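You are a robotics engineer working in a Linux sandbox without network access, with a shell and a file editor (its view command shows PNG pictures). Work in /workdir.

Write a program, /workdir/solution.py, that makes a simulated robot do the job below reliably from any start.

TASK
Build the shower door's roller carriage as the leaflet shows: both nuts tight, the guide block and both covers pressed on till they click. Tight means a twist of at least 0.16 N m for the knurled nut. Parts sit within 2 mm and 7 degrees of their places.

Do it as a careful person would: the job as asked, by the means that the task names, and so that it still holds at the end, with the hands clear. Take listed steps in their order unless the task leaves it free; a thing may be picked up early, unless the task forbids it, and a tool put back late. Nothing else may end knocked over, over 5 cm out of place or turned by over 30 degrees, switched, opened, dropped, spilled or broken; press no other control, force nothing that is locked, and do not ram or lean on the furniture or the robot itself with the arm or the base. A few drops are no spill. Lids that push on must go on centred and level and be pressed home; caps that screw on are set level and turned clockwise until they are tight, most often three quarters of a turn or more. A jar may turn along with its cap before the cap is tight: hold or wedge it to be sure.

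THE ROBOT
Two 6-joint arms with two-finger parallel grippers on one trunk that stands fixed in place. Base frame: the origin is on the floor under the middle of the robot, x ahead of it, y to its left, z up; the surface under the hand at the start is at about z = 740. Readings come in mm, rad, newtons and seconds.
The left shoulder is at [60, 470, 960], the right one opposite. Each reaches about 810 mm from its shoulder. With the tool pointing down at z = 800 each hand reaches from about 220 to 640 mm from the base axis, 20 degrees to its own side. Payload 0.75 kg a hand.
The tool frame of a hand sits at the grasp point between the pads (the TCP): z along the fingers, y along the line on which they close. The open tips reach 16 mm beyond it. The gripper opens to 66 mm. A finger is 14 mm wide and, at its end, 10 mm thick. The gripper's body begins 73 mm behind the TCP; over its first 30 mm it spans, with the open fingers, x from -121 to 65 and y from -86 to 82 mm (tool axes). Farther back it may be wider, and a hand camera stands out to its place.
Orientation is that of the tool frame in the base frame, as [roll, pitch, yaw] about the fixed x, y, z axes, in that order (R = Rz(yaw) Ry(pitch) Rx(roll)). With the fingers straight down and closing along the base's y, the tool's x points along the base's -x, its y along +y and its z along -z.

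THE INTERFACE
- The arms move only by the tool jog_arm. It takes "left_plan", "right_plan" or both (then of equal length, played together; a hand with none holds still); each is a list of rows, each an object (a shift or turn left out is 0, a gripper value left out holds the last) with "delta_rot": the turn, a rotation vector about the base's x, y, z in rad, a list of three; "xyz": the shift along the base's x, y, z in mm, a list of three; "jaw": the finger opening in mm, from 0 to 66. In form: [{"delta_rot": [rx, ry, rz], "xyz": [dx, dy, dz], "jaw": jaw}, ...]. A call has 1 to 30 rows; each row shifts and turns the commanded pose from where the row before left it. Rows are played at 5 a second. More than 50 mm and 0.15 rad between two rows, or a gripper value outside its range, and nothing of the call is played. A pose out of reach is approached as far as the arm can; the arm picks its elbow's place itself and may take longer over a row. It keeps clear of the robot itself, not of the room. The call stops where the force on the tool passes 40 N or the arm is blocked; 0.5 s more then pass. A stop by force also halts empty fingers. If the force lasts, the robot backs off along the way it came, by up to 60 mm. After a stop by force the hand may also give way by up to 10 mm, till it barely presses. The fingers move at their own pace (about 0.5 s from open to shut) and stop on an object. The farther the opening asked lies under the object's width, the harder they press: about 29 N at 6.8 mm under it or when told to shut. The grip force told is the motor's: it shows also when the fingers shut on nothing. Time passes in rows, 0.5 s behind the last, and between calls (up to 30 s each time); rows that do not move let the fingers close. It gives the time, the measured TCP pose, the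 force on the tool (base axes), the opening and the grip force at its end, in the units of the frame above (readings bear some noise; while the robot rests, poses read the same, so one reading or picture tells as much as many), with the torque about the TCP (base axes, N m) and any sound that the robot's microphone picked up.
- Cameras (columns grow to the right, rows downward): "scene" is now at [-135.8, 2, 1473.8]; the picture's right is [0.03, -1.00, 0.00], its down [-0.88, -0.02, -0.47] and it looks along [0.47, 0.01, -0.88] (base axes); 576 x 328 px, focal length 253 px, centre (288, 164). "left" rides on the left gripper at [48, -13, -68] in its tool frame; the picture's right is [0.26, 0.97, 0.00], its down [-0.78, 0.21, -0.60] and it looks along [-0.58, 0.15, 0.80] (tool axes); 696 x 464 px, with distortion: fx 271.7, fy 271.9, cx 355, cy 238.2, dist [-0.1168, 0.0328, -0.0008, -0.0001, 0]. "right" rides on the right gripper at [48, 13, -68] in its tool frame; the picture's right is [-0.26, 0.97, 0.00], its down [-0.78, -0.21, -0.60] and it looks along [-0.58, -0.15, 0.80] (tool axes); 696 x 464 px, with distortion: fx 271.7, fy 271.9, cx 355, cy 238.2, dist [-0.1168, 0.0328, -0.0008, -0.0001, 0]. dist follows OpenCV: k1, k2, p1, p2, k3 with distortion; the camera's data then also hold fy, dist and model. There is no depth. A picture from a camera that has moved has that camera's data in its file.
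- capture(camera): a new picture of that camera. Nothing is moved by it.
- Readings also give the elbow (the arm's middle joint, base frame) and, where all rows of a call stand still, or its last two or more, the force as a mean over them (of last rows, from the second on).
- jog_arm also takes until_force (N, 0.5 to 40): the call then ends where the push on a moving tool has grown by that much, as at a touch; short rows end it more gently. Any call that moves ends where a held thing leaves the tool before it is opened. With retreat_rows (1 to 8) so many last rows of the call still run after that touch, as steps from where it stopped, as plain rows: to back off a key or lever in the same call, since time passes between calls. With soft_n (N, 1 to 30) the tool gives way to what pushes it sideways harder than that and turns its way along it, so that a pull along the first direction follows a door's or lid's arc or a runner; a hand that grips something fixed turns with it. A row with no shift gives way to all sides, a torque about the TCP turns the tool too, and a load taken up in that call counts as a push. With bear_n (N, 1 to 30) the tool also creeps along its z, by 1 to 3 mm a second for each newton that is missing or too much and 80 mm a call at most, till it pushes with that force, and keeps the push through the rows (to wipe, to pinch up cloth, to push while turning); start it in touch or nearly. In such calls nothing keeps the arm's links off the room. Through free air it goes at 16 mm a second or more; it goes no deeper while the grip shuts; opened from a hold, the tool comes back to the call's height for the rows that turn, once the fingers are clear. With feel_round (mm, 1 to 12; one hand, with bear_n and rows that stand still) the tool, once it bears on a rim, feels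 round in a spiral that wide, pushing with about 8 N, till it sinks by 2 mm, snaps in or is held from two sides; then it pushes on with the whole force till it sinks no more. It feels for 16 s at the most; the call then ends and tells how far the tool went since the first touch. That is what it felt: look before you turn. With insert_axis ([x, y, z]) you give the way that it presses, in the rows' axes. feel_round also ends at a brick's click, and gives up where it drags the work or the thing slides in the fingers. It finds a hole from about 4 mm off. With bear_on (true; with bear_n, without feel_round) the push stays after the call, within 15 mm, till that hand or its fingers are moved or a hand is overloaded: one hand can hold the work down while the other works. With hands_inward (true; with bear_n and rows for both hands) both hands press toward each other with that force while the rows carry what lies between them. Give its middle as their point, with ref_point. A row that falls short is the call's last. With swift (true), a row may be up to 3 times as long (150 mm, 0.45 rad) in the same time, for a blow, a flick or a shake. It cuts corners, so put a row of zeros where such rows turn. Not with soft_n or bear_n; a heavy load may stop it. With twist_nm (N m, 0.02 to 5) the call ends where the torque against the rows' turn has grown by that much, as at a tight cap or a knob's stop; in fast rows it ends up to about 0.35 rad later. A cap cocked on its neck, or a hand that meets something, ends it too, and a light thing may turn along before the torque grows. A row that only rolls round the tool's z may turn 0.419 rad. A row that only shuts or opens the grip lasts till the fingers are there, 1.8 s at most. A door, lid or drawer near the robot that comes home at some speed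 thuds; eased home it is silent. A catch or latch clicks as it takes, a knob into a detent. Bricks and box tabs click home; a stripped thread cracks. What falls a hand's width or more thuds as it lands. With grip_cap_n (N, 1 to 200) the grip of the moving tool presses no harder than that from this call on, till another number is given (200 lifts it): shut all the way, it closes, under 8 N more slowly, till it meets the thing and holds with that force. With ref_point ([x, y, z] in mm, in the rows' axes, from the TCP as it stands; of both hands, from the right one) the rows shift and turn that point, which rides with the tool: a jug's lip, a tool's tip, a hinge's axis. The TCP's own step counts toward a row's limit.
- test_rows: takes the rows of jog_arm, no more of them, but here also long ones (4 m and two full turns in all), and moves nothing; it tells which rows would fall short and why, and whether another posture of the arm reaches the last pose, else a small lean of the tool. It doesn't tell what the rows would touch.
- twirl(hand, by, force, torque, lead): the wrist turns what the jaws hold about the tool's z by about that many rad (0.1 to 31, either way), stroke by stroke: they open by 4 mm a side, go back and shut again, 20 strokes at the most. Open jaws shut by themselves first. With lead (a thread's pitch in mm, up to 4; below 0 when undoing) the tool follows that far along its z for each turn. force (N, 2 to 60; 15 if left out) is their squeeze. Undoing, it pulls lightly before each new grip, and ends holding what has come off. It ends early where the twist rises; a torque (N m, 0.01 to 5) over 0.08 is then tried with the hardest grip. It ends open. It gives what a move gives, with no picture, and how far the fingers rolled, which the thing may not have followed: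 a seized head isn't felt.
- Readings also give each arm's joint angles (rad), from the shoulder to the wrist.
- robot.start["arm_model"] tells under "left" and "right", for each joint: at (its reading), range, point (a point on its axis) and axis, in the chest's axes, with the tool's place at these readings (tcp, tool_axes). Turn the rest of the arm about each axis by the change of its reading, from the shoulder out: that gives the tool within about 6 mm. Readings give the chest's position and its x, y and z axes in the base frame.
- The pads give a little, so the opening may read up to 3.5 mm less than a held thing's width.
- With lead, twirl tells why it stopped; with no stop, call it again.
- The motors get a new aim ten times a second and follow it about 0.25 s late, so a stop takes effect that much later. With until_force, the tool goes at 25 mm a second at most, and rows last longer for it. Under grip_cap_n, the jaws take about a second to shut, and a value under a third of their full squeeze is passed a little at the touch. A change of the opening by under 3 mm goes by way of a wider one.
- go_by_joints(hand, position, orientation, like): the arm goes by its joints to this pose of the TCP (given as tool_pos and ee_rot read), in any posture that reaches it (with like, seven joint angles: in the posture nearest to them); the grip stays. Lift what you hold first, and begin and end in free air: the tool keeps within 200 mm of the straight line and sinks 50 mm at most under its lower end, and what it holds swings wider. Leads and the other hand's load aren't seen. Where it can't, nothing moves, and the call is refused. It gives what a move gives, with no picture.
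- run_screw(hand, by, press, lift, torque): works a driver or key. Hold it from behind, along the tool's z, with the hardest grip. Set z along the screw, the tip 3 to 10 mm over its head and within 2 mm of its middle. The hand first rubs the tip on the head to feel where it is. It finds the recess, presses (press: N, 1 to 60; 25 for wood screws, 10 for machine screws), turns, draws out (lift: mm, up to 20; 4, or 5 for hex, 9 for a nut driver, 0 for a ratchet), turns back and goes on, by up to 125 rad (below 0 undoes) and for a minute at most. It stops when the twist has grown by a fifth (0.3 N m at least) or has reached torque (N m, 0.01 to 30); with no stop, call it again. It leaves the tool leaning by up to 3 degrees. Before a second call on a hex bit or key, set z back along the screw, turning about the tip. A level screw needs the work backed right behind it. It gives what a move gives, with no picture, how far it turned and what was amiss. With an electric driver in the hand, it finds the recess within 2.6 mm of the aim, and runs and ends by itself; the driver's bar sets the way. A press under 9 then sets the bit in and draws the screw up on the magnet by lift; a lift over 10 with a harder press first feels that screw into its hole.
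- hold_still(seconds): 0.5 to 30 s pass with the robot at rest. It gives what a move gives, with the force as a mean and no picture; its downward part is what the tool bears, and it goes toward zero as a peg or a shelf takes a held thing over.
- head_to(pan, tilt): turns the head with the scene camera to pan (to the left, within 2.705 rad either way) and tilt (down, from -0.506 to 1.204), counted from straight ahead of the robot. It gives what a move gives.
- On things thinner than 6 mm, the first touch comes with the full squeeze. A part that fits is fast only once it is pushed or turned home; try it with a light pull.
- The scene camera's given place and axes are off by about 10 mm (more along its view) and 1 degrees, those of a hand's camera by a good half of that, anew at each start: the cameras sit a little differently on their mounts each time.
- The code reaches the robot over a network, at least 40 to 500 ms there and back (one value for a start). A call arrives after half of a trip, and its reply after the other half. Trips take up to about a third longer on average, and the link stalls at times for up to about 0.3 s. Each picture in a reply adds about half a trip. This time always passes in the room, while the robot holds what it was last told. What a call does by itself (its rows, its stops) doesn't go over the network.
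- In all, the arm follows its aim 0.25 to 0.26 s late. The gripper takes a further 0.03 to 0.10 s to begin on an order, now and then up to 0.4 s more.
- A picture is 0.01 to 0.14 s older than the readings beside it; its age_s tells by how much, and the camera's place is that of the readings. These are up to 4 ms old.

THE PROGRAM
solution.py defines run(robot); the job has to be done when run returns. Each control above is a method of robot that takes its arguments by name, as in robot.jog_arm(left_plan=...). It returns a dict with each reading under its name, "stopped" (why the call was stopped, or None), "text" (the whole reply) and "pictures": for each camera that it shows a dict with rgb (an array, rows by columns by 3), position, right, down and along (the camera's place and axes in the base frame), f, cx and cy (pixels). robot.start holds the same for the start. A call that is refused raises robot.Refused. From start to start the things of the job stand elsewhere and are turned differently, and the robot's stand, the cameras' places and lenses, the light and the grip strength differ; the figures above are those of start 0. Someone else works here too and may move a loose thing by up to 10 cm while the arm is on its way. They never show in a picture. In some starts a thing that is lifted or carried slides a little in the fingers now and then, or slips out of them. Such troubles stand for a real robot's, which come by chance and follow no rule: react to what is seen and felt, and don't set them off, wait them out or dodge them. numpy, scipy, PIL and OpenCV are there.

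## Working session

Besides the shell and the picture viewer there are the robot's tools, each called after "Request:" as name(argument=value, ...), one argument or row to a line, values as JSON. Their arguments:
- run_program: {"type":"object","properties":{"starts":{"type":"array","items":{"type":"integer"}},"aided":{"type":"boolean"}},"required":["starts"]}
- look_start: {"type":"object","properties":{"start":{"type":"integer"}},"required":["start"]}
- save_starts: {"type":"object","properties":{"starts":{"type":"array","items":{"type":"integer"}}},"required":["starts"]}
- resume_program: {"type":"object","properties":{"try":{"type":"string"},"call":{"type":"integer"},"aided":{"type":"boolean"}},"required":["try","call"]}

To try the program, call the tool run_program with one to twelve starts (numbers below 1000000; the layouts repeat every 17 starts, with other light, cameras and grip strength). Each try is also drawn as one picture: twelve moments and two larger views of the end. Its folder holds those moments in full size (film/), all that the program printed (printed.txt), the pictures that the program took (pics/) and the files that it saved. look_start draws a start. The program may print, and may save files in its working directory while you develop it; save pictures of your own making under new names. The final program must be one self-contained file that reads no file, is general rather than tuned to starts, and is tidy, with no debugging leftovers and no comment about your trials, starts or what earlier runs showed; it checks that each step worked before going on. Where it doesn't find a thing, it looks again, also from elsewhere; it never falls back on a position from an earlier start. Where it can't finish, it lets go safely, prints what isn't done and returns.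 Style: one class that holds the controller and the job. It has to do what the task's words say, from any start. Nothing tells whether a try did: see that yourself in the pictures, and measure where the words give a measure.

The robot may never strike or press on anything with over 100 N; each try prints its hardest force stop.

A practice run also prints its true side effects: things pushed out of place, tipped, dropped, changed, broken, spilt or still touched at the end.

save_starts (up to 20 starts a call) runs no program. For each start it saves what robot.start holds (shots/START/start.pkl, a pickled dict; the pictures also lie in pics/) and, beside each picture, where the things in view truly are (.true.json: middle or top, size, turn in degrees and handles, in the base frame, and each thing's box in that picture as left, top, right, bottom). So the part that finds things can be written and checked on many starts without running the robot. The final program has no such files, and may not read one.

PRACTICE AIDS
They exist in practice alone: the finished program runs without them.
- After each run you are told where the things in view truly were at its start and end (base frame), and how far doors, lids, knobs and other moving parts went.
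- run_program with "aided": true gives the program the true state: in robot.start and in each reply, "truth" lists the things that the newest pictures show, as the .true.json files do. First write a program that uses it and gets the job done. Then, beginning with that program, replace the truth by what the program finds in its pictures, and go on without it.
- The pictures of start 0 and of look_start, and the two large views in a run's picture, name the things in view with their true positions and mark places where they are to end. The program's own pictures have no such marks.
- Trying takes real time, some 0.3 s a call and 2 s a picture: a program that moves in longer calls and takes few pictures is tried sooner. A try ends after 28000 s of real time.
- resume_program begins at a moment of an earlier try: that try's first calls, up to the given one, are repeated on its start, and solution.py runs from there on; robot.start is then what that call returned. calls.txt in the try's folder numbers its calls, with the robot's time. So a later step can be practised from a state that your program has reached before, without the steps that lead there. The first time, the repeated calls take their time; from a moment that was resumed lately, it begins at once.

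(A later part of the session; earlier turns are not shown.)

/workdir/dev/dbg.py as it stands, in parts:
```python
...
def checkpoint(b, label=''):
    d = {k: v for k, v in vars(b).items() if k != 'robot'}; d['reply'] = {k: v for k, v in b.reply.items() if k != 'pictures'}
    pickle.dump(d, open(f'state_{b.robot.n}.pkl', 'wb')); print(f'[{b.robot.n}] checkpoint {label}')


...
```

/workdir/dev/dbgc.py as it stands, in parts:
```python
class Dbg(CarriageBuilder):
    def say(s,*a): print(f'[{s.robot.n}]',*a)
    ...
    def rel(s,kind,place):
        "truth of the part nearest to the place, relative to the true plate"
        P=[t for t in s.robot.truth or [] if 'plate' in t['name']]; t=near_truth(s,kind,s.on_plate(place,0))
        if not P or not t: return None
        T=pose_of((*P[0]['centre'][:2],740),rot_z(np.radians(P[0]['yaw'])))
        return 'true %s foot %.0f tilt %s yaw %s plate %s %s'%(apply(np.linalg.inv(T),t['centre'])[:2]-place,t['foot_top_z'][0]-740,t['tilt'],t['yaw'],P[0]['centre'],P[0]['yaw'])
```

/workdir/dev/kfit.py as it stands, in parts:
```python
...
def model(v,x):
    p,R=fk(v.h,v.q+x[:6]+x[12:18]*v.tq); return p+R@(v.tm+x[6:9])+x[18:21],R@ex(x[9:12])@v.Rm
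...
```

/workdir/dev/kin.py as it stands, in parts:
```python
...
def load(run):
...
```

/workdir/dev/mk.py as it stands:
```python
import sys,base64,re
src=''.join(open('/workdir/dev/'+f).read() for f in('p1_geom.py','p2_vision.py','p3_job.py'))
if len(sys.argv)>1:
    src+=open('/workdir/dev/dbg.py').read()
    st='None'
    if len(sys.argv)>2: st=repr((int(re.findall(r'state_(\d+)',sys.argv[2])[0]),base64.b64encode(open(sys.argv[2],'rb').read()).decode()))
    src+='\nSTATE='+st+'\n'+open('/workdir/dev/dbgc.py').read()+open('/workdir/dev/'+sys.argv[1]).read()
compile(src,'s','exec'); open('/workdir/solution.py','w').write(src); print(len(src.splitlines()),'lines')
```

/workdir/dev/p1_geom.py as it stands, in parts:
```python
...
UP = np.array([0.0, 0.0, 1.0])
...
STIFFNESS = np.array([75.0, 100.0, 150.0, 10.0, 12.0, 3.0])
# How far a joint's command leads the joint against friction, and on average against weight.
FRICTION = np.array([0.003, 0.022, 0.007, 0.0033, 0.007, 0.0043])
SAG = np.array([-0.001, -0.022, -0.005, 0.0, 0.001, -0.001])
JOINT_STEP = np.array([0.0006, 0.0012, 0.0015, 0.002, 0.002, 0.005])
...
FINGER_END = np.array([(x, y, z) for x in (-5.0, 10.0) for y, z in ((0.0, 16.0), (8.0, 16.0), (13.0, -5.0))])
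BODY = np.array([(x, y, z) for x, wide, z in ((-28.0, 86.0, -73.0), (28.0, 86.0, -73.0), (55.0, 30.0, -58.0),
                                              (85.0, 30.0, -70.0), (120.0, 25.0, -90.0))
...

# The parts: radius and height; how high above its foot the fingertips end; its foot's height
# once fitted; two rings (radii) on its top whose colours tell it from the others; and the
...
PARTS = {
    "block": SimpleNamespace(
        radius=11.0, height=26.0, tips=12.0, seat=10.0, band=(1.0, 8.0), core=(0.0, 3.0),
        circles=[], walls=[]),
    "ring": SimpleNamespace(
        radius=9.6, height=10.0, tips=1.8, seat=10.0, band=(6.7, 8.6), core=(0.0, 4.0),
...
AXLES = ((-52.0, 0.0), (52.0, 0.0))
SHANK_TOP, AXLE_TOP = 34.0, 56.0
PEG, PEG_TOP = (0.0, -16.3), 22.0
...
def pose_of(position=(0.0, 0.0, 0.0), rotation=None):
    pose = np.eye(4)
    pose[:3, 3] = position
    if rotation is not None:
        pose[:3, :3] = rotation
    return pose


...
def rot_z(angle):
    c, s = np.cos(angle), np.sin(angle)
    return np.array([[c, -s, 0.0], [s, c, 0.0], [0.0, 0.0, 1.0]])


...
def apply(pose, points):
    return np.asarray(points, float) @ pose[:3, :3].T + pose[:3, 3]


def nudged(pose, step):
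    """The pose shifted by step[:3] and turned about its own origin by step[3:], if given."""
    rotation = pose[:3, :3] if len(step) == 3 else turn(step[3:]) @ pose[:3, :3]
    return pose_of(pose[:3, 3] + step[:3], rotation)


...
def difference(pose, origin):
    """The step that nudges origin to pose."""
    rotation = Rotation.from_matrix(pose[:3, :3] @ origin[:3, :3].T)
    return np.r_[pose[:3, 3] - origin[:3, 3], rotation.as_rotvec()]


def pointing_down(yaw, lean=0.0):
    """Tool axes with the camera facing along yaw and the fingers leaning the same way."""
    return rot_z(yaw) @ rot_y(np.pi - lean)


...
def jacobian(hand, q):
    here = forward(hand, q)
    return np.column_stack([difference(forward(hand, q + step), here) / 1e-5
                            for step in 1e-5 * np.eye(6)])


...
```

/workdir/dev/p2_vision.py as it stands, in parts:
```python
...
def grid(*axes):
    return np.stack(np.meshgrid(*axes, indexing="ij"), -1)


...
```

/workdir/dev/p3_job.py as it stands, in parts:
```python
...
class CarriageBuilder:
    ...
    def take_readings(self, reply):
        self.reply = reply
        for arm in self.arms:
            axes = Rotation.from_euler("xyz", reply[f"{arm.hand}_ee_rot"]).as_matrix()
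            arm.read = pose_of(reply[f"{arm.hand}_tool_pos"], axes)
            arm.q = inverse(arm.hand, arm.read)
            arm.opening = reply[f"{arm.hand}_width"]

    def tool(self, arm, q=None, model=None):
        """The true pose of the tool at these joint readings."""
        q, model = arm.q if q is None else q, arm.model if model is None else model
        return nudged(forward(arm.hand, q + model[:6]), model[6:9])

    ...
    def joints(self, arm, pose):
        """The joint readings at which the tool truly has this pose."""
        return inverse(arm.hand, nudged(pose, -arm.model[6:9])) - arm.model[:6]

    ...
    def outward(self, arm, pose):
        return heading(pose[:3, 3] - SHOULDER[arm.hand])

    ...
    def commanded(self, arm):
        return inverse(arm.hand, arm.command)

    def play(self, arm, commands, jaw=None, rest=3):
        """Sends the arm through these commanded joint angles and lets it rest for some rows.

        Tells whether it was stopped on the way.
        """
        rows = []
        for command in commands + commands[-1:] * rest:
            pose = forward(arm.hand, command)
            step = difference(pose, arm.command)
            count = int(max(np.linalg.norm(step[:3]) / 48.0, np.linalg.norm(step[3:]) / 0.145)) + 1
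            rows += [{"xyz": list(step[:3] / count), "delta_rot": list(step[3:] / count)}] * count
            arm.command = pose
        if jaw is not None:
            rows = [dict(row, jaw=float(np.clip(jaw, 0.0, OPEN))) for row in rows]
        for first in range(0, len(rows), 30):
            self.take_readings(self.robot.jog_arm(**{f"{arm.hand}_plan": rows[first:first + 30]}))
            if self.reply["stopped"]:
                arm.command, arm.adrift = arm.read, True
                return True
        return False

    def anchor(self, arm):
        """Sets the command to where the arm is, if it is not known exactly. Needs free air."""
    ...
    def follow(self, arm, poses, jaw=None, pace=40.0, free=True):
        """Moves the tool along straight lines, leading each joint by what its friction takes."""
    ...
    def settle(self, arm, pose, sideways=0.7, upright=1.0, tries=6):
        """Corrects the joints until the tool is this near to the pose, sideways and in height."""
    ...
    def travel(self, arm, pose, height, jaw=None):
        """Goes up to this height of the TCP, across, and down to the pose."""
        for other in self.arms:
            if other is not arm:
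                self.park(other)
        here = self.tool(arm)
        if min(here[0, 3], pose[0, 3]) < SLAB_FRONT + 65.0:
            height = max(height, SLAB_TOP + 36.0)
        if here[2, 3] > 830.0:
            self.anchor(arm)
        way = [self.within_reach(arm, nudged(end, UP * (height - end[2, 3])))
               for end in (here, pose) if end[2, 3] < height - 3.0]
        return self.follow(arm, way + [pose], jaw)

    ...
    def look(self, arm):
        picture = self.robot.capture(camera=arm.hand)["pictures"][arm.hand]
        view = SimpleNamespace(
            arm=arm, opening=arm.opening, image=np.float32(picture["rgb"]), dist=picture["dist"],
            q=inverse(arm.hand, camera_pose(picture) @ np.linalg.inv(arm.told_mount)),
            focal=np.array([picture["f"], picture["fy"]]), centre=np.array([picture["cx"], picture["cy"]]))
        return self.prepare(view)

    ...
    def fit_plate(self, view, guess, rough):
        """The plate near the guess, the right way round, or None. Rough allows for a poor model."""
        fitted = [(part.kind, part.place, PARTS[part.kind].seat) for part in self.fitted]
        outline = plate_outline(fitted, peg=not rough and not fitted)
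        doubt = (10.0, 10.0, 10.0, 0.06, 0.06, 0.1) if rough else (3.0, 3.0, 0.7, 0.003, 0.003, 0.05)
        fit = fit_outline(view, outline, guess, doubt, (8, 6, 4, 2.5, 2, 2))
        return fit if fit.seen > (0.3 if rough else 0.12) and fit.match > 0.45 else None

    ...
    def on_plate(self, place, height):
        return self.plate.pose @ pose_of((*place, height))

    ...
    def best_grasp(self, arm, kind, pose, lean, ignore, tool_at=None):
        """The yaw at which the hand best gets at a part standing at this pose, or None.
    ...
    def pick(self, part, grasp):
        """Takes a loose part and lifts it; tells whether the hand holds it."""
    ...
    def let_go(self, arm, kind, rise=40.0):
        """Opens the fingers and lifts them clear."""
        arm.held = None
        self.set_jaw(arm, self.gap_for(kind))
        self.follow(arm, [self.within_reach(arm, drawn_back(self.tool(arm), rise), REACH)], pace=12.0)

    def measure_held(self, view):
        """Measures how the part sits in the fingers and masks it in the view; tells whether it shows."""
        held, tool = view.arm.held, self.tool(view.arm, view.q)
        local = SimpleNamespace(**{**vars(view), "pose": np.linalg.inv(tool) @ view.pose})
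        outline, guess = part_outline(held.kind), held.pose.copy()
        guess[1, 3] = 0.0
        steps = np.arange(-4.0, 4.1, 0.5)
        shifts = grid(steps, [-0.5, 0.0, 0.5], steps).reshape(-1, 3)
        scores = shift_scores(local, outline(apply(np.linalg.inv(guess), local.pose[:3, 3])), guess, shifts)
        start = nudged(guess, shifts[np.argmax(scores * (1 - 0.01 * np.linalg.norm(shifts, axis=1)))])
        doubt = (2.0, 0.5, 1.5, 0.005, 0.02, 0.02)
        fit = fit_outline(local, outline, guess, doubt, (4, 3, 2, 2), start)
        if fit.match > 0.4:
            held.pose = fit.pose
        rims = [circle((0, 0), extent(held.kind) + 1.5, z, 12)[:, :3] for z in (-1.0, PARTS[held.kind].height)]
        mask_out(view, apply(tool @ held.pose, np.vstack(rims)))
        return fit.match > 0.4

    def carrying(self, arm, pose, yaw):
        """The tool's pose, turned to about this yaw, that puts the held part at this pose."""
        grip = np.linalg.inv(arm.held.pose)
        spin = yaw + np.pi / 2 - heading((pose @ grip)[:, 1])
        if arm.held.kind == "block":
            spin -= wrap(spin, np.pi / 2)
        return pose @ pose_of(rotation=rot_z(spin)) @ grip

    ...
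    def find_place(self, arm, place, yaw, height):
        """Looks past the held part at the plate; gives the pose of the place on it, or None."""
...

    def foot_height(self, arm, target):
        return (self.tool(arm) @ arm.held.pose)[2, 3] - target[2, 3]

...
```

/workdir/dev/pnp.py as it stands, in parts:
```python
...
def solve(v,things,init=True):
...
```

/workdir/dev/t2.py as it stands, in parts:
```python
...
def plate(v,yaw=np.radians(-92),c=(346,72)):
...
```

View /tmp/a.png

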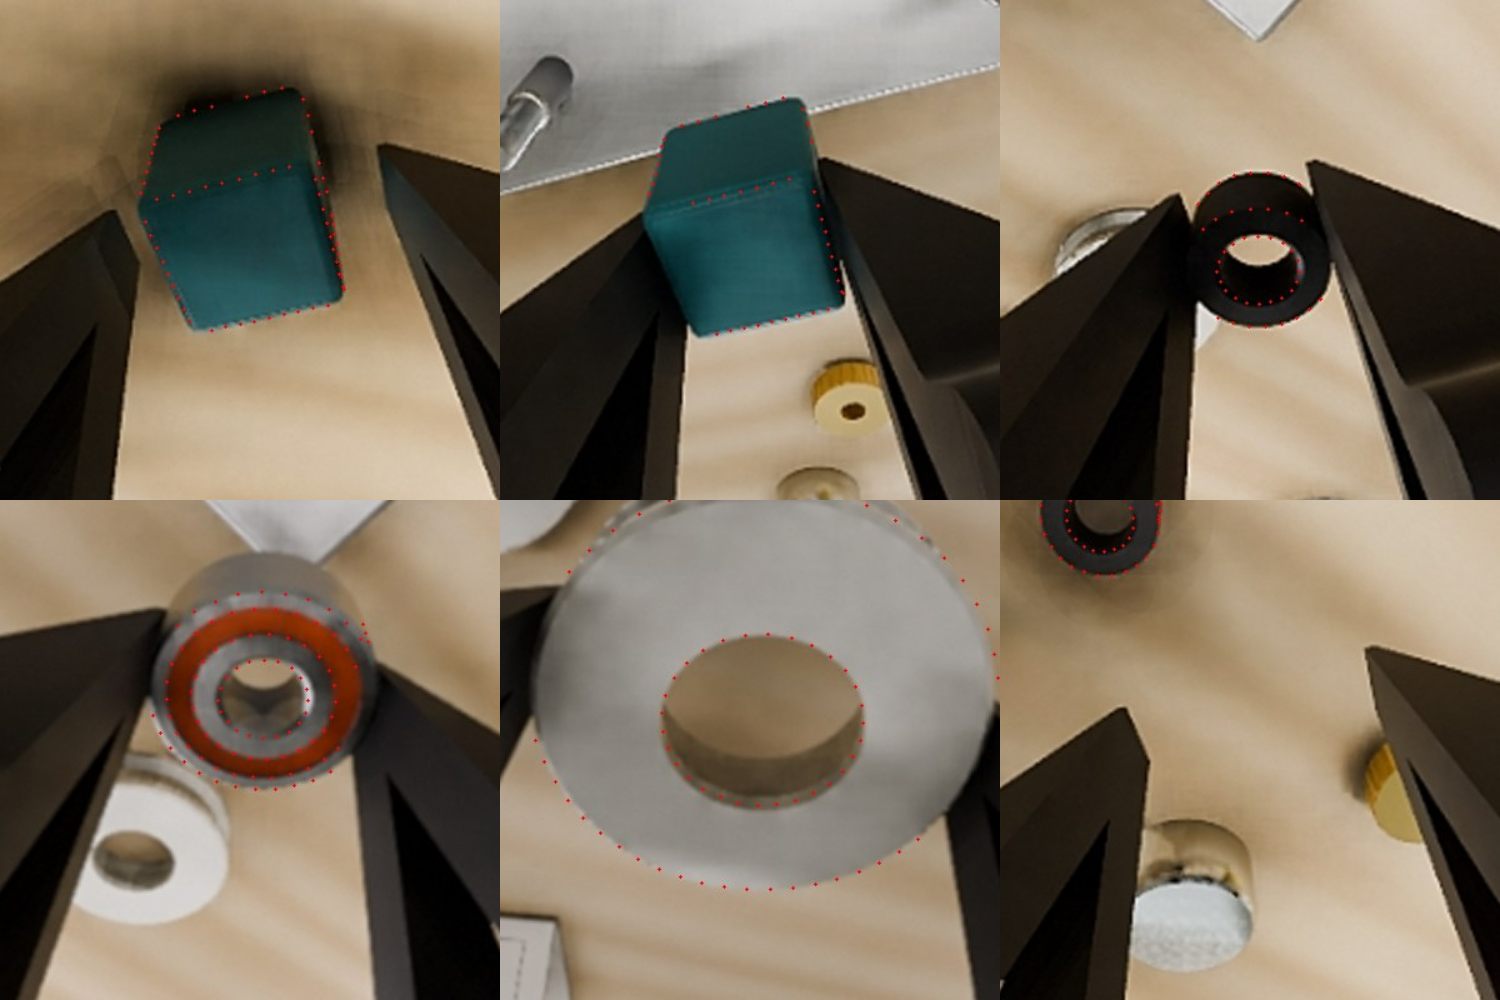

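```bash
cd /workdir/dev
python3 - <<'E'
s=open('p3_job.py').read()
s=s.replace('''            if self.reply["stopped"]:
                arm.command, arm.adrift = arm.read, True
                return True
''','''            if self.reply["stopped"] or "out of reach" in self.reply["text"]:
                arm.command, arm.adrift = arm.read, True
                self.anchor(arm)
                return True
''')
s=s.replace("doubt = (2.0, 0.5, 1.5, 0.005, 0.02, 0.02)","doubt = (2.0, 0.5, 0.1, 0.005, 0.005, 0.02)")
s=s.replace('''            if here[2, 3] > 830.0:
                self.anchor(arm)
            above''','''            self.anchor(arm)
            above''').replace('''        if here[2, 3] > 830.0:
            self.anchor(arm)
        way''','''        self.anchor(arm)
        way''')
open('p3_job.py','w').write(s)
E
cat > e5.py <<'E'
def main(b):
    b.front=300
    arm=b.arms[1]; b.travel(arm,pose_of((330,-100,880),pointing_down(.7)),880)
    for x in (215,240,265,290):
      for yaw in (0,.8,1.57,2.4,3.14,-.8,-1.57):
        goal=pose_of((x,-20,880),pointing_down(yaw)); st=difference(goal,arm.command)
        st[3:]=UP*(yaw-.7)
        t=b.robot.test_rows(right_plan=[dict(xyz=list(st[:3]),delta_rot=list(st[3:]))]+[dict(xyz=[0,0,-170])])['text']
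        print(x,yaw,[l for l in t.splitlines() if 'row' in l][:1] or t[:100])
    kind,place='block',PEG
    P=PARTS[kind]; seat=b.on_plate(place,P.seat)
    p=[p for p in b.loose if p.kind==kind and p.evidence>.5][0]; g=b.best_grasp(arm,kind,p.pose,0.,p)
    b.say('picked',b.pick(p,g),arm.opening)
    put=b.best_grasp(arm,kind,seat,0.,place); b.say('gap %.1f'%put.gap)
    target=b.find_place(arm,place,put.yaw,AXLE_TOP+22)
    at=lambda z,x=0,y=0:b.carrying(arm,nudged(target,(x,y,z)),put.yaw)
    def st(l): b.say(l,'foot %.1f'%b.foot_height(arm,target),((b.tool(arm)@arm.held.pose)[:2,3]-target[:2,3]),'F',b.reply[arm.hand+'_contact_force'],'w',arm.opening,b.rel(kind,place))
    b.follow(arm,[at(AXLE_TOP+10),at(PEG_TOP+6)],pace=12); b.settle(arm,at(PEG_TOP+6),1,1.5); b.T=(target,put.yaw); checkpoint(b,kind); st('hover')
    arm.adrift=True; b.anchor(arm); st('anchored')
    b.settle(arm,at(PEG_TOP+3,2.,2.),.8,1.5); st('off')
    r=b.robot.jog_arm(right_plan=[{}]*3,bear_n=15,feel_round=5); b.take_readings(r); print(r['text'][-900:]); st('felt')
    arm.adrift=True; b.anchor(arm); st('anchored')
E
python3 mk.py e5.py ../runs/009_start0/state_53.pkl
```

```text
1252 lines
```

Request:
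resume_program(
  try="009_start0",
  call=53,
  aided=true,
)

```text
start 0: the program ran to its end; ended at 172 s after 55 calls; force stops 0; side effects: dc stop is still touched; picture: runs/014_start0/film.png
truly, at the start (base frame, mm): carriage plate middle [364.0, -115.0, 768.0], turned 159.0 degrees; spacer ring middle [535.0, -78.0, 745.0], turned 0.0 degrees; ball bearing middle [339.0, 60.0, 747.0], turned 34.0 degrees; grooved wheel middle [456.0, 8.0, 749.0], turned 159.0 degrees; spacer ring middle [489.0, -223.0, 745.0], turned 118.0 degrees; ball bearing middle [504.0, -126.0, 747.0], turned -66.0 degrees; grooved wheel middle [379.0, -244.0, 749.0], turned 125.0 degrees; knurled nut middle [473.0, 81.0, 747.0], turned -146.0 degrees; axle cover middle [463.0, 230.0, 750.0], turned -49.0 degrees; knurled nut middle [449.0, -333.0, 747.0], turned -120.0 degrees; axle cover middle [476.0, 139.0, 750.0], turned 166.0 degrees; guide block middle [359.0, -394.0, 753.0], turned -46.0 degrees
truly, at the end (base frame, mm): carriage plate middle [364.0, -115.0, 768.0], turned 159.0 degrees; ball bearing middle [339.0, 60.0, 747.0], turned 34.0 degrees; grooved wheel middle [456.0, 8.0, 749.0], turned 159.0 degrees; spacer ring middle [489.0, -223.0, 745.0], turned 118.0 degrees; ball bearing middle [504.0, -126.0, 747.0], turned -66.0 degrees; grooved wheel middle [379.0, -244.0, 749.0], turned 125.0 degrees; knurled nut middle [473.0, 81.0, 747.0], turned -146.0 degrees; axle cover middle [463.0, 230.0, 750.0], turned -49.0 degrees; knurled nut middle [449.0, -333.0, 747.0], turned -120.0 degrees; axle cover middle [476.0, 139.0, 750.0], turned 166.0 degrees; guide block middle [377.0, -84.0, 763.0], turned -20.0 degrees; leaflet middle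 [761.0, 26.0, 873.0], turned -80.0 degrees
ow is in reach']
[85] spot block True m0.94 s1.00 [-0.1   1.11 -0.23] z -0.2 in tool [ 2.05  2.94 64.45]
[86] settle True 0 [-0.62  0.5  -1.04] -> [-0.62  0.5  -1.04  0.03  0.22 -0.07]
[88] spot block True m0.80 s1.00 [ 0.08  0.05 -0.42] z -0.6 in tool [ 3.75 -0.39 29.27]
[94] settle False 6 [0.67 1.19 1.41] -> [-0.87  0.19 -0.02  0.14  0.3  -0.08]
[96] picked True 21.5
[96] gap 6.0
[98] held block True [ 1.48 -0.41 27.74] [-0.54  0.14  0.02  0.03 -0.54  0.09] w 21.5
[98] plate ('m0.80 s0.95', array([-0.5 , -0.53,  0.14,  0.15, -0.18,  0.15]))
[102] settle True 3 [ 0.07 -1.52 -1.44] -> [-0.79 -0.03 -0.38 -0.21  0.13  0.24]
[102] checkpoint block
[102] hover foot 27.6 [-0.84 -0.13] F [6.9, 10.6, -4.9] w 21.5 true [0.92 2.73] foot 29 tilt 1 yaw -20.0 plate [364.0, -115.0, 768.0] 159.0
[103] anchored foot 25.7 [-1.45 -0.98] F [0.8, 0.5, 1.5] w 21.5 true [0.92 2.73] foot 27 tilt 1 yaw -20.0 plate [364.0, -115.0, 768.0] 159.0
[106] settle True 3 [-3.31 -2.82  0.65] -> [-0.47 -0.05 -1.13 -0.06 -0.11  0.24]
[106] off foot 23.9 [1.59 1.92] F [10.7, 10.8, -4.8] w 21.5 true [ 0.13 -0.79] foot 25 tilt 1 yaw -20.0 plate [364.0, -115.0, 768.0] 159.0
[107] STOPPED stopped in row 3 (right hand): it sank and bears again, or is held from two sides; the commanded pose is now the measured one
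38]
left_moment: [0.01, 0.34, 0.03]
left_width: 66.0
left_grip_force: 0.0
left_joint angles: [0.145, -0.251, 0.0, 1.993, 0.047, 1.384, 0.129]
left_elbow: [43.0, 472.2, 1265.6]
right_tool_pos: [373.8, -76.5, 776.4]
right_ee_rot: [-3.124, 0.073, -1.923]
right_contact_force: [-0.4, -0.3, 4.5]
right_mean force: [-0.42, -0.92, 10.35]
right_moment: [0.06, 0.05, 0.01]
right_width: 21.5
right_grip_force: 25.7
right_joint angles: [0.895, 0.717, 0.0, 1.461, 0.007, 0.888, -0.326]
right_elbow: [209.1, -279.0, 1148.1]
right joints allow a turn about the tool's z of: [3.316, -2.618]
the right tool went since the first touch: [1.1, 8.6, -12.7]
chest position: [-0.2, -0.0, 960.2]
chest axes: [[1.0, 0.0, 0.0001], [0.0, 1.0, 0.0], [-0.0001, 0.0, 1.0]]
head pan, tilt: [0.026, 1.084]
stopped in row 3 (right hand): it sank and bears again, or is held from two sides; the commanded pose is now the measured one
[107] felt foot 7.8 [ 8.01 17.31] F [-0.4, -0.3, 4.5] w 21.5 true [ -0.09 -16.94] foot 10 tilt 1 yaw -20.0 plate [364.0, -115.0, 768.0] 159.0
[108] anchored foot 7.7 [ 8.02 17.47] F [-0.8, -0.6, 7.9] w 21.5 true [ -1.03 -17.3 ] foot 10 tilt 1 yaw -20.0 plate [364.0, -115.0, 768.0] 159.0
calls 108 cpu 1
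```

```bash
cd /workdir; grep -v '^\[[0-9]*\] .*short' runs/014_start0/printed.txt | head -42 | cut -c1-230
```

```text
215 0 ["right hand would fall short: row 2 (row 2: the arm would meet the robot's body; short by 60.0 mm and 0.0 rad; no clear posture reaches the last pose from here; it does with the tool turned by [-0.017, 0.524, 0.0] rad about
215 0.8 ["right hand would fall short: row 2 (row 2: the arm would meet the robot's body; short by 114.0 mm and 0.0 rad; no clear posture reaches the last pose from here; it does with the tool turned by [-0.017, 0.524, 0.017] rad 
215 1.57 ["right hand would fall short: row 2 (row 2: the arm would meet the robot's body; short by 143.0 mm and 0.0 rad; no clear posture reaches the last pose from here; it does with the tool turned by [0.0, 0.524, 0.017] rad ab
215 2.4 ["right hand would fall short: row 2 (row 2: the arm would meet the robot's body; short by 110.0 mm and 0.0 rad; no clear posture reaches the last pose from here; it does with the tool turned by [-0.035, 0.524, 0.017] rad 
215 3.14 ["right hand would fall short: row 2 (row 2: the arm would meet the robot's body; short by 36.0 mm and 0.0 rad; no clear posture reaches the last pose from here; it does with the tool turned by [0.0, 0.524, 0.0] rad about
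215 -0.8 ["right hand would fall short: row 2 (row 2: the arm would meet the robot's body; short by 114.0 mm and 0.0 rad; no clear posture reaches the last pose from here; it does with the tool turned by [0.0, 0.524, -0.017] rad a
215 -1.57 ["right hand would fall short: row 2 (row 2: the arm would meet the robot's body; short by 143.0 mm and 0.0 rad; no clear posture reaches the last pose from here; it does with the tool turned by [-0.017, 0.524, -0.017] r
240 0 ["right hand would fall short: row 2 (row 2: the arm would meet the robot's body; short by 53.0 mm and 0.0 rad; no clear posture reaches the last pose from here; it does with the tool turned by [-0.192, 0.175, 0.0] rad about
240 0.8 ["right hand would fall short: row 2 (row 2: the arm would meet the robot's body; short by 84.0 mm and 0.0 rad; no clear posture reaches the last pose from here; it does with the tool turned by [-0.192, 0.175, 0.0] rad abo
240 1.57 ["right hand would fall short: row 2 (row 2: the arm would meet the robot's body; short by 60.0 mm and 0.0 rad; no clear posture reaches the last pose from here; it does with the tool turned by [0.0, 0.262, 0.017] rad abo
240 2.4 ["right hand would fall short: row 2 (row 2: the arm would meet the robot's body; short by 51.0 mm and 0.0 rad; no clear posture reaches the last pose from here; it does with the tool turned by [-0.017, 0.262, 0.0] rad abo
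240 3.14 ["right hand would fall short: row 2 (row 2: the arm would meet the robot's body; short by 36.0 mm and 0.0 rad; no clear posture reaches the last pose from here; it does with the tool turned by [0.0, 0.524, 0.0] rad about
240 -0.8 ["right hand would fall short: row 2 (row 2: the arm would meet the robot's body; short by 80.0 mm and 0.0 rad; no clear posture reaches the last pose from here; it does with the tool turned by [-0.192, 0.192, -0.017] rad
240 -1.57 ["right hand would fall short: row 2 (row 2: the arm would meet the robot's body; short by 64.0 mm and 0.0 rad; no clear posture reaches the last pose from here; it does with the tool turned by [-0.017, 0.524, -0.017] ra
265 0 ['every row is in reach']
265 0.8 ['every row is in reach']
265 1.57 ['every row is in reach']
265 2.4 ["right hand would fall short: row 2 (row 2: the arm would meet the robot's body; short by 22.0 mm and 0.0 rad; no clear posture reaches the last pose from here; it does with the tool turned by [-0.192, 0.175, 0.017] rad a
265 3.14 ["right hand would fall short: row 2 (row 2: the arm would meet the robot's body; short by 36.0 mm and 0.0 rad; no clear posture reaches the last pose from here; it does with the tool turned by [0.0, 0.262, 0.0] rad about
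265 -0.8 ['every row is in reach']
265 -1.57 ["right hand would fall short: row 2 (row 2: the arm would meet the robot's body; short by 46.0 mm and 0.0 rad; no clear posture reaches the last pose from here; it does with the tool turned by [0.0, 0.262, -0.017] rad a
290 0 ['every row is in reach']
290 0.8 ['every row is in reach']
290 1.57 ['every row is in reach']
290 2.4 ['every row is in reach']
290 3.14 ["right hand would fall short: row 2 (row 2: the arm would meet the robot's body; short by 26.0 mm and 0.0 rad; no clear posture reaches the last pose from here; it does with the tool turned by [0.0, 0.262, 0.0] rad about
290 -0.8 ['every row is in reach']
290 -1.57 ['every row is in reach']
[85] spot block True m0.94 s1.00 [-0.1   1.11 -0.23] z -0.2 in tool [ 2.05  2.94 64.45]
[86] settle True 0 [-0.62  0.5  -1.04] -> [-0.62  0.5  -1.04  0.03  0.22 -0.07]
[88] spot block True m0.80 s1.00 [ 0.08  0.05 -0.42] z -0.6 in tool [ 3.75 -0.39 29.27]
[94] settle False 6 [0.67 1.19 1.41] -> [-0.87  0.19 -0.02  0.14  0.3  -0.08]
[96] picked True 21.5
[96] gap 6.0
[98] held block True [ 1.48 -0.41 27.74] [-0.54  0.14  0.02  0.03 -0.54  0.09] w 21.5
[98] plate ('m0.80 s0.95', array([-0.5 , -0.53,  0.14,  0.15, -0.18,  0.15]))
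[102] settle True 3 [ 0.07 -1.52 -1.44] -> [-0.79 -0.03 -0.38 -0.21  0.13  0.24]
[102] checkpoint block
[102] hover foot 27.6 [-0.84 -0.13] F [6.9, 10.6, -4.9] w 21.5 true [0.92 2.73] foot 29 tilt 1 yaw -20.0 plate [364.0, -115.0, 768.0] 159.0
[103] anchored foot 25.7 [-1.45 -0.98] F [0.8, 0.5, 1.5] w 21.5 true [0.92 2.73] foot 27 tilt 1 yaw -20.0 plate [364.0, -115.0, 768.0] 159.0
[106] settle True 3 [-3.31 -2.82  0.65] -> [-0.47 -0.05 -1.13 -0.06 -0.11  0.24]
[106] off foot 23.9 [1.59 1.92] F [10.7, 10.8, -4.8] w 21.5 true [ 0.13 -0.79] foot 25 tilt 1 yaw -20.0 plate [364.0, -115.0, 768.0] 159.0
```

```bash
cd /workdir; ls runs/014_start0/film runs/011_start10/film; python3 -c "
import cv2,numpy as np,glob
a=cv2.imread('start0/pics/000_scene.png'); print(a.shape)
b=cv2.imread('start0/pics/000_right.png')
cv2.imwrite('/tmp/a.png',np.vstack([cv2.resize(a,None,fx=2.4,fy=2.4,interpolation=cv2.INTER_CUBIC)[:,:1380],cv2.resize(b,(1380,920))[:500]]))"
```

```text
runs/011_start10/film:
00_119s.png
01_135s.png
02_143s.png
03_161s.png
04_179s.png
05_189s.png
06_211s.png
07_222s.png
08_249s.png
09_277s.png
10_293s.png
11_322s.png

runs/014_start0/film:
00_0s.png
01_15s.png
02_25s.png
03_39s.png
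04_66s.png
05_87s.png
06_93s.png
07_110s.png
08_126s.png
09_142s.png
10_149s.png
11_172s.png
(328, 576, 3)
```

View /tmp/a.png

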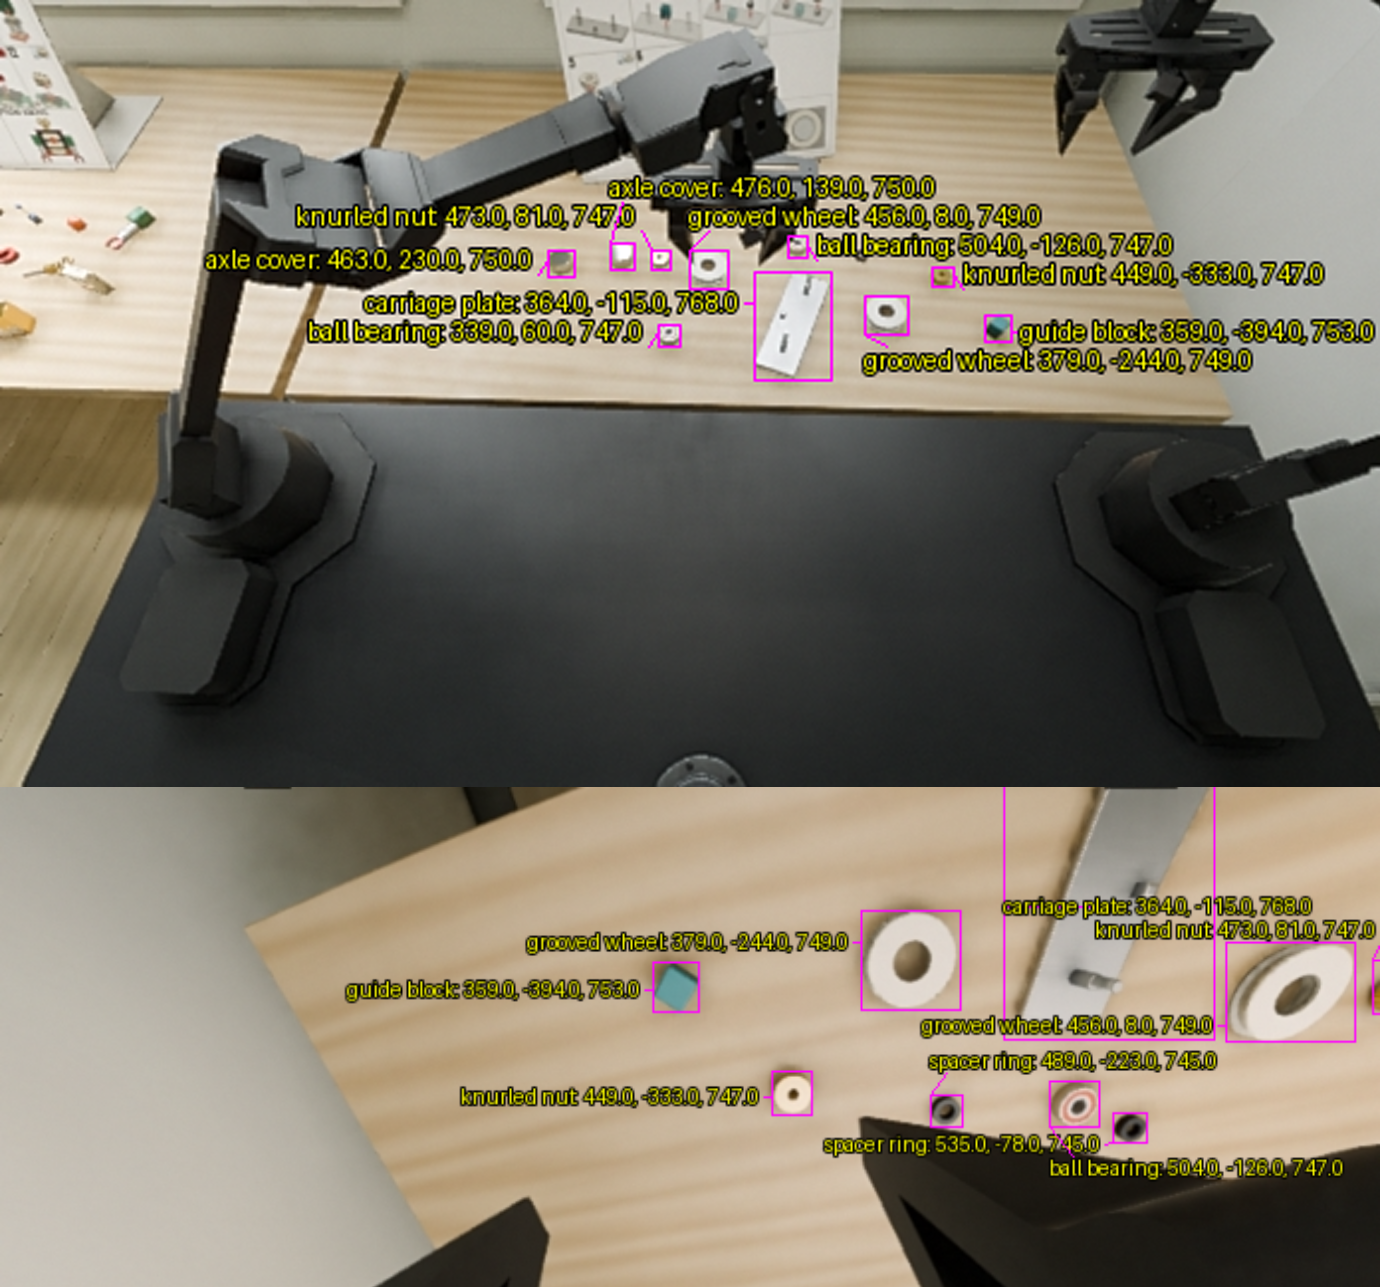

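```bash
cd /workdir/dev; python3 - <<'E'
s=open('p1_geom.py').read()
a=s.index('BODY = np.array'); b=s.index('# The parts: radius')
s=s[:a]+'''BODY = np.array([(x, y, z) for x, wide, z in ((-121.0, 25.0, -89.0), (-90.0, 25.0, -89.0), (-60.0, 30.0, -80.0),
                                              (-28.0, 86.0, -73.0), (28.0, 86.0, -73.0), (48.0, 30.0, -60.0),
                                              (66.0, 30.0, -70.0))
                 for y in np.linspace(-wide, wide, 7)])

'''+s[b:]
open('p1_geom.py','w').write(s)
s=open('p3_job.py').read()
s+='''
    def foot(self, arm):
        return (self.tool(arm) @ arm.held.pose)[:3, 3]

    def ease(self, arm, points):
        """Moves the held part's foot through these nearby points by the shoulder and the wrist alone."""
        used = [1, 3, 4]
        slope = jacobian(arm.hand, arm.q + arm.model[:6])
        slope = slope[:3] + np.cross(slope[3:].T, self.foot(arm) - self.tool(arm)[:3, 3]).T
        at, lead, commands = arm.q, np.zeros(6), []
        for point in points:
            q = arm.q.copy()
            q[used] += np.linalg.solve(slope[:, used], point - self.foot(arm))
            moving = np.abs(q - at) > JOINT_STEP
            lead, at = np.where(moving, np.sign(q - at) * FRICTION, lead), np.where(moving, q, at)
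            commands.append(at + arm.sag + lead)
        self.play(arm, commands)
        return at, lead
'''
open('p3_job.py','w').write(s)
E
cat > e6.py <<'E'
def main(b):
    np.set_printoptions(formatter={'float':lambda x:'%5.1f'%x})
    arm=b.arms[1]; target,yaw=b.T
    at=lambda z,x=0,y=0:b.carrying(arm,nudged(target,(x,y,z)),yaw)
    b.follow(arm,[at(45)],pace=8); b.settle(arm,at(45),1.5,2)
    R=rot_z(b.outward(arm,target)); P=lambda z:target[:3,3]+z*UP
    E=[]
    for i in range(16):
        out=[]
        for pts in ([P(45)],[P(44),P(42),P(40),P(38)]):
            q,lead=b.ease(arm,pts); e=R.T@(b.foot(arm)-pts[-1]); out.append(e)
            if i>=8: arm.sag+=.3*np.where(lead!=0,q-arm.q,0)
            print(e,(q-arm.q)*1e3,end=' | ')
        print(); E.append(np.r_[out[0],out[1]])
    E=np.array(E); print(E[:8].mean(0),E[:8].std(0),E[8:].mean(0),E[8:].std(0),arm.sag*1e3)
E
python3 mk.py e6.py ../runs/014_start0/state_102.pkl
```

```text
1264 lines
```

Request:
resume_program(
  try="014_start0",
  call=102,
  aided=true,
)

```text
start 0: the program ran to its end; ended at 208 s after 34 calls; force stops 0; side effects: dc stop is still touched; picture: runs/015_start0/film.png
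truly, at the start (base frame, mm): carriage plate middle [364.0, -115.0, 768.0], turned 159.0 degrees; spacer ring middle [535.0, -78.0, 745.0], turned 0.0 degrees; ball bearing middle [339.0, 60.0, 747.0], turned 34.0 degrees; grooved wheel middle [456.0, 8.0, 749.0], turned 159.0 degrees; spacer ring middle [489.0, -223.0, 745.0], turned 118.0 degrees; ball bearing middle [504.0, -126.0, 747.0], turned -66.0 degrees; grooved wheel middle [379.0, -244.0, 749.0], turned 125.0 degrees; knurled nut middle [473.0, 81.0, 747.0], turned -146.0 degrees; axle cover middle [463.0, 230.0, 750.0], turned -49.0 degrees; knurled nut middle [449.0, -333.0, 747.0], turned -120.0 degrees; axle cover middle [476.0, 139.0, 750.0], turned 166.0 degrees; guide block middle [359.0, -394.0, 753.0], turned -46.0 degrees
truly, at the end (base frame, mm): carriage plate middle [364.0, -115.0, 768.0], turned 159.0 degrees; ball bearing middle [339.0, 60.0, 747.0], turned 34.0 degrees; grooved wheel middle [456.0, 8.0, 749.0], turned 159.0 degrees; spacer ring middle [489.0, -223.0, 745.0], turned 118.0 degrees; ball bearing middle [504.0, -126.0, 747.0], turned -66.0 degrees; grooved wheel middle [379.0, -244.0, 749.0], turned 125.0 degrees; knurled nut middle [473.0, 81.0, 747.0], turned -146.0 degrees; axle cover middle [463.0, 230.0, 750.0], turned -49.0 degrees; knurled nut middle [449.0, -333.0, 747.0], turned -120.0 degrees; axle cover middle [476.0, 139.0, 750.0], turned 166.0 degrees; guide block middle [368.0, -103.0, 790.0], turned -21.0 degrees; leaflet middle [761.0, 26.0, 873.0], turned -80.0 degrees
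[104] settle True 1 [  0.7   2.0   4.5] -> [  0.1   0.5   0.2   0.3  -0.3   0.1]
[ -0.3   0.8   0.3] [ -0.2  -0.2   0.8  -2.8  -3.0  -2.7] | [ -0.7   0.8  -3.0] [  0.4  -5.2  -2.0  -5.2   5.0   1.1] | 
[ -1.9   1.0   0.2] [ -2.7   0.6  -0.5   1.2  -7.6  -5.9] | [  0.0   0.1  -2.3] [ -1.2  -5.6   1.4   2.4   2.4  -5.5] | 
[ -1.7   0.5   0.5] [ -0.3   1.0   0.1  -1.2  -8.1   0.5] | [  0.6   0.4  -1.8] [  0.3  -2.9  -1.5  -2.8   7.6   0.4] | 
[ -0.2   0.1  -0.0] [ -1.2  -0.9   1.5   2.1  -2.5  -3.5] | [ -0.1   0.8  -2.2] [ -0.2  -4.2  -0.9  -2.6   4.5   1.2] | 
[ -0.8   0.4  -0.8] [ -0.7  -2.2   0.9  -0.2  -2.9  -0.7] | [  2.0   0.9  -1.8] [ -0.8  -4.0   0.6  -0.6  11.2  -0.7] | 
[ -0.7   0.5   0.1] [ -0.2   1.8  -3.0  -2.3   0.8  -1.2] | [  1.8   0.9  -0.8] [ -1.2  -2.4   1.4  -1.5   7.7  -0.1] | 
[ -1.5   0.7  -1.5] [  0.1  -2.3  -1.5  -4.1  -1.7  -0.7] | [ -0.2   1.6  -3.6] [ -2.7  -8.4   1.6  -1.4   3.5  -3.3] | 
[ -1.9   0.1  -0.3] [  0.9  -1.1   0.7  -3.0  -8.0  -2.6] | [  0.6   0.7  -2.6] [ -0.1  -5.7   0.5  -2.1   6.8  -4.3] | 
[ -0.9   0.1  -0.2] [ -0.4  -0.7   0.6   0.3  -4.0   0.0] | [  2.0   0.7  -0.4] [  0.5  -0.1  -1.1  -3.7  11.0   0.1] | 
[ -0.8   0.7   1.3] [ -0.1   3.3  -1.1  -3.3  -3.8   1.3] | [ -0.6   0.4  -2.8] [ -0.0  -5.7  -0.2  -1.8   2.7  -2.2] | 
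[ -0.5   0.7   1.8] [  0.3   4.5  -1.4  -2.8  -2.6   3.0] | [  0.1   0.6  -0.9] [  0.0  -1.9  -0.0  -3.0   2.3  -0.7] | 
[  0.3   0.2   0.4] [  0.1   1.1  -0.3  -1.0   1.1  -1.9] | [  0.1   1.2  -2.0] [ -0.5  -4.6   0.8  -4.1   3.2   0.7] | 
[ -0.1   0.7   1.2] [ -0.3   3.4  -1.5  -3.2   0.1  -0.8] | [  0.8   0.0  -0.4] [ -0.4   0.0  -1.5   1.1   6.5  -3.4] | 
[ -2.2  -0.4   0.7] [ -0.1   2.0  -1.1   1.8  -9.2  -0.5] | [  0.3   0.2  -1.9] [ -1.1  -3.6  -0.4   0.2   5.3  -1.8] | 
[ -0.6   0.7   0.9] [ -1.1   1.6   0.3  -0.3  -4.0  -0.6] | [ -0.2   0.8  -2.1] [ -0.4  -3.8  -1.1  -2.7   4.3  -1.4] | 
[  0.6   0.4   2.5] [ -0.2   5.5  -0.5  -1.4  -0.4   0.6] | [ -0.6  -0.5  -2.0] [ -0.8  -4.0  -0.4   4.7   1.8  -5.8] | 
[ -1.1   0.5  -0.2   0.5   0.8  -2.3] [  0.6   0.3   0.6   0.9   0.4   0.8] [ -0.5   0.4   1.1   0.2   0.4  -1.6] [  0.8   0.4   0.8   0.8   0.5   0.8] [  1.1 -19.8 -12.0  -0.3   7.0   4.1]
calls 136 cpu 0
```

```bash
cd /workdir/dev; python3 - <<'E'
s=open('p1_geom.py').read()
s=s.replace("FRICTION = np.array([0.003, 0.022, 0.007, 0.0033, 0.007, 0.0043])","FRICTION = np.array([0.003, 0.020, 0.007, 0.003, 0.004, 0.004])")
open('p1_geom.py','w').write(s)
s=open('p3_job.py').read()
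a=s.index('    def foot_height(')
s=s[:a]+'''    def foot(self, arm):
        return (self.tool(arm) @ arm.held.pose)[:3, 3]

    def load(self, arm, force):
        """What the joints' commands must gain for the tool to push down with this force."""
        return force * jacobian(arm.hand, arm.q + arm.model[:6])[2] * -1e-3 / STIFFNESS

    def ease(self, arm, points, force=0.0):
        """Moves the held part's foot through these nearby points by the shoulder and the wrist alone,
        and then pushes down."""
        used = [1, 3, 4]
        slope = jacobian(arm.hand, arm.q + arm.model[:6])
        slope = slope[:3] + np.cross(slope[3:].T, self.foot(arm) - self.tool(arm)[:3, 3]).T
        at, lead, commands = arm.q, np.zeros(6), []
        for point in points:
            q = arm.q.copy()
            q[used] += np.linalg.solve(slope[:, used], point - self.foot(arm))
            moving = np.abs(q - at) > JOINT_STEP
            lead, at = np.where(moving, np.sign(q - at) * FRICTION, lead), np.where(moving, q, at)
            commands.append(at + arm.sag + lead)
        if force:
            commands += [commands[-1] + self.load(arm, share * force) for share in (0.0, 0.33, 0.67, 1.0)]
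        self.play(arm, commands)
        if not force:
            arm.sag += 0.25 * np.where(lead != 0.0, np.clip(at - arm.q, -0.008, 0.008), 0.0)

    def enter(self, arm, mouth, capture):
        """Pecks at the top of a post until the held part slips onto it; tells whether it did.

        Each miss makes the spots around it less likely, and the next peck goes to the likeliest.
        """
        steps = np.arange(-5.0, 5.01, 0.25)
        spots = grid(steps, steps, [0.0])[:, :, 0]
        odds = (1 + ((spots @ self.tool(arm)[:3, :2] / (1.2, 0.9)) ** 2).sum(-1) / 4) ** -3.0
        for _ in range(24):
            aim = mouth + spots[np.unravel_index(cv2.GaussianBlur(odds, (0, 0), 3.0).argmax(), odds.shape)]
            for _ in range(3):
                off = self.foot(arm) - aim
                if off[2] > 2.0 and np.hypot(*off[:2]) < 0.9:
                    break
                self.ease(arm, [np.r_[self.foot(arm)[:2], aim[2] + 3.5], aim + 4.0 * UP])
            self.ease(arm, [aim + 3.0 * UP, aim + UP, aim - 0.5 * UP], force=4.0)
            off = self.foot(arm) - mouth
            if off[2] < -4.0:
                return True
            away = np.linalg.norm(spots[..., :2] - off[:2], axis=-1)
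            odds *= 1.0 - 0.85 / (1.0 + np.exp((away - capture) / 0.3))
        return False

    def press(self, arm, tool, force):
        """Pushes down with this force towards a tool pose just below."""
        goal = self.joints(arm, tool) + arm.sag
        lead = np.clip(self.load(arm, 1.0) * STIFFNESS / 0.1, -1.0, 1.0) * FRICTION
        start, end = self.commanded(arm), goal + lead + self.load(arm, force)
        count = int(np.abs(end - start).max() / 0.012) + 1
        self.play(arm, [start + (end - start) * share for share in np.arange(1, count + 1) / count])
'''
open('p3_job.py','w').write(s)
s=open('dbgc.py').read()
s+='''    def ease(s,arm,points,force=0.):
        super().ease(arm,points,force); s.say('  ease',force,'miss',s.foot(arm)-points[-1],'off',s.foot(arm)-s.mouth,'F',s.reply[arm.hand+'_contact_force'],s.rel(arm.held.kind,s.place) if force else '')
    def enter(s,arm,mouth,*a):
        s.mouth=mouth; n=s.robot.n; ok=super().enter(arm,mouth,*a); s.say('enter',ok,s.robot.n-n); return ok
    def press(s,arm,tool,force):
        super().press(arm,tool,force); s.say('  press',force,'off',s.foot(arm)-s.mouth,'F',s.reply[arm.hand+'_contact_force'],'w',arm.opening,s.rel(arm.held.kind,s.place))
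'''
s=s.replace("plate %s %s'%(apply(np.linalg.inv(T),t['centre'])[:2]-place,","plate %s %s'%(np.array(t['centre'][:2])-apply(T,(*place,0))[:2],")
open('dbgc.py','w').write(s)
E
cat > e7.py <<'E'
def main(b):
    arm=b.arms[1]; target,yaw=b.T
    for kind,place,top in (('block',PEG,22),('ring',AXLES[1],56),('bearing',AXLES[1],56),('wheel',AXLES[1],34)):
        P=PARTS[kind]; seat=b.on_plate(place,P.seat); b.place=place
        if kind!='block':
            opts=[(p,g) for p in b.loose if p.kind==kind and p.evidence>.5 for g in [b.best_grasp(arm,kind,p.pose,0.,p)] if g]
            p,g=opts[0]; b.say('PICK',kind,b.pick(p,g))
            yaw=b.best_grasp(arm,kind,seat,0.,place).yaw
            target=b.find_place(arm,place,yaw,AXLE_TOP+22)
        at=lambda z:b.carrying(arm,nudged(target,z*UP),yaw)
        if kind!='block': b.follow(arm,[at(AXLE_TOP+10),at(top+5)],pace=10); b.settle(arm,at(top+5),1.5,2,3)
        b.T=(target,yaw); checkpoint(b,'hover '+kind)
        if not b.enter(arm,target[:3,3]+top*UP,1.2): return
        for i in range(12):
            z=b.foot(arm)[2]-target[2,3]
            if z<P.seat+4: break
            b.press(arm,at(max(z-6,P.seat)),2)
        for F in ((4,7,10,13,16,20) if kind=='block' else (4,)):
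            b.press(arm,at(P.seat),F)
            if 'click' in b.reply['text']: break
        b.play(arm,[arm.q+arm.sag])
        b.let_go(arm,kind,70); b.fitted.append(SimpleNamespace(kind=kind,place=place)); b.fit_plate(b.look(arm),b.plate.pose,False); b.say(b.rel(kind,place)); checkpoint(b,'after '+kind)
E
python3 mk.py e7.py ../runs/014_start0/state_102.pkl
```

```text
1307 lines
```

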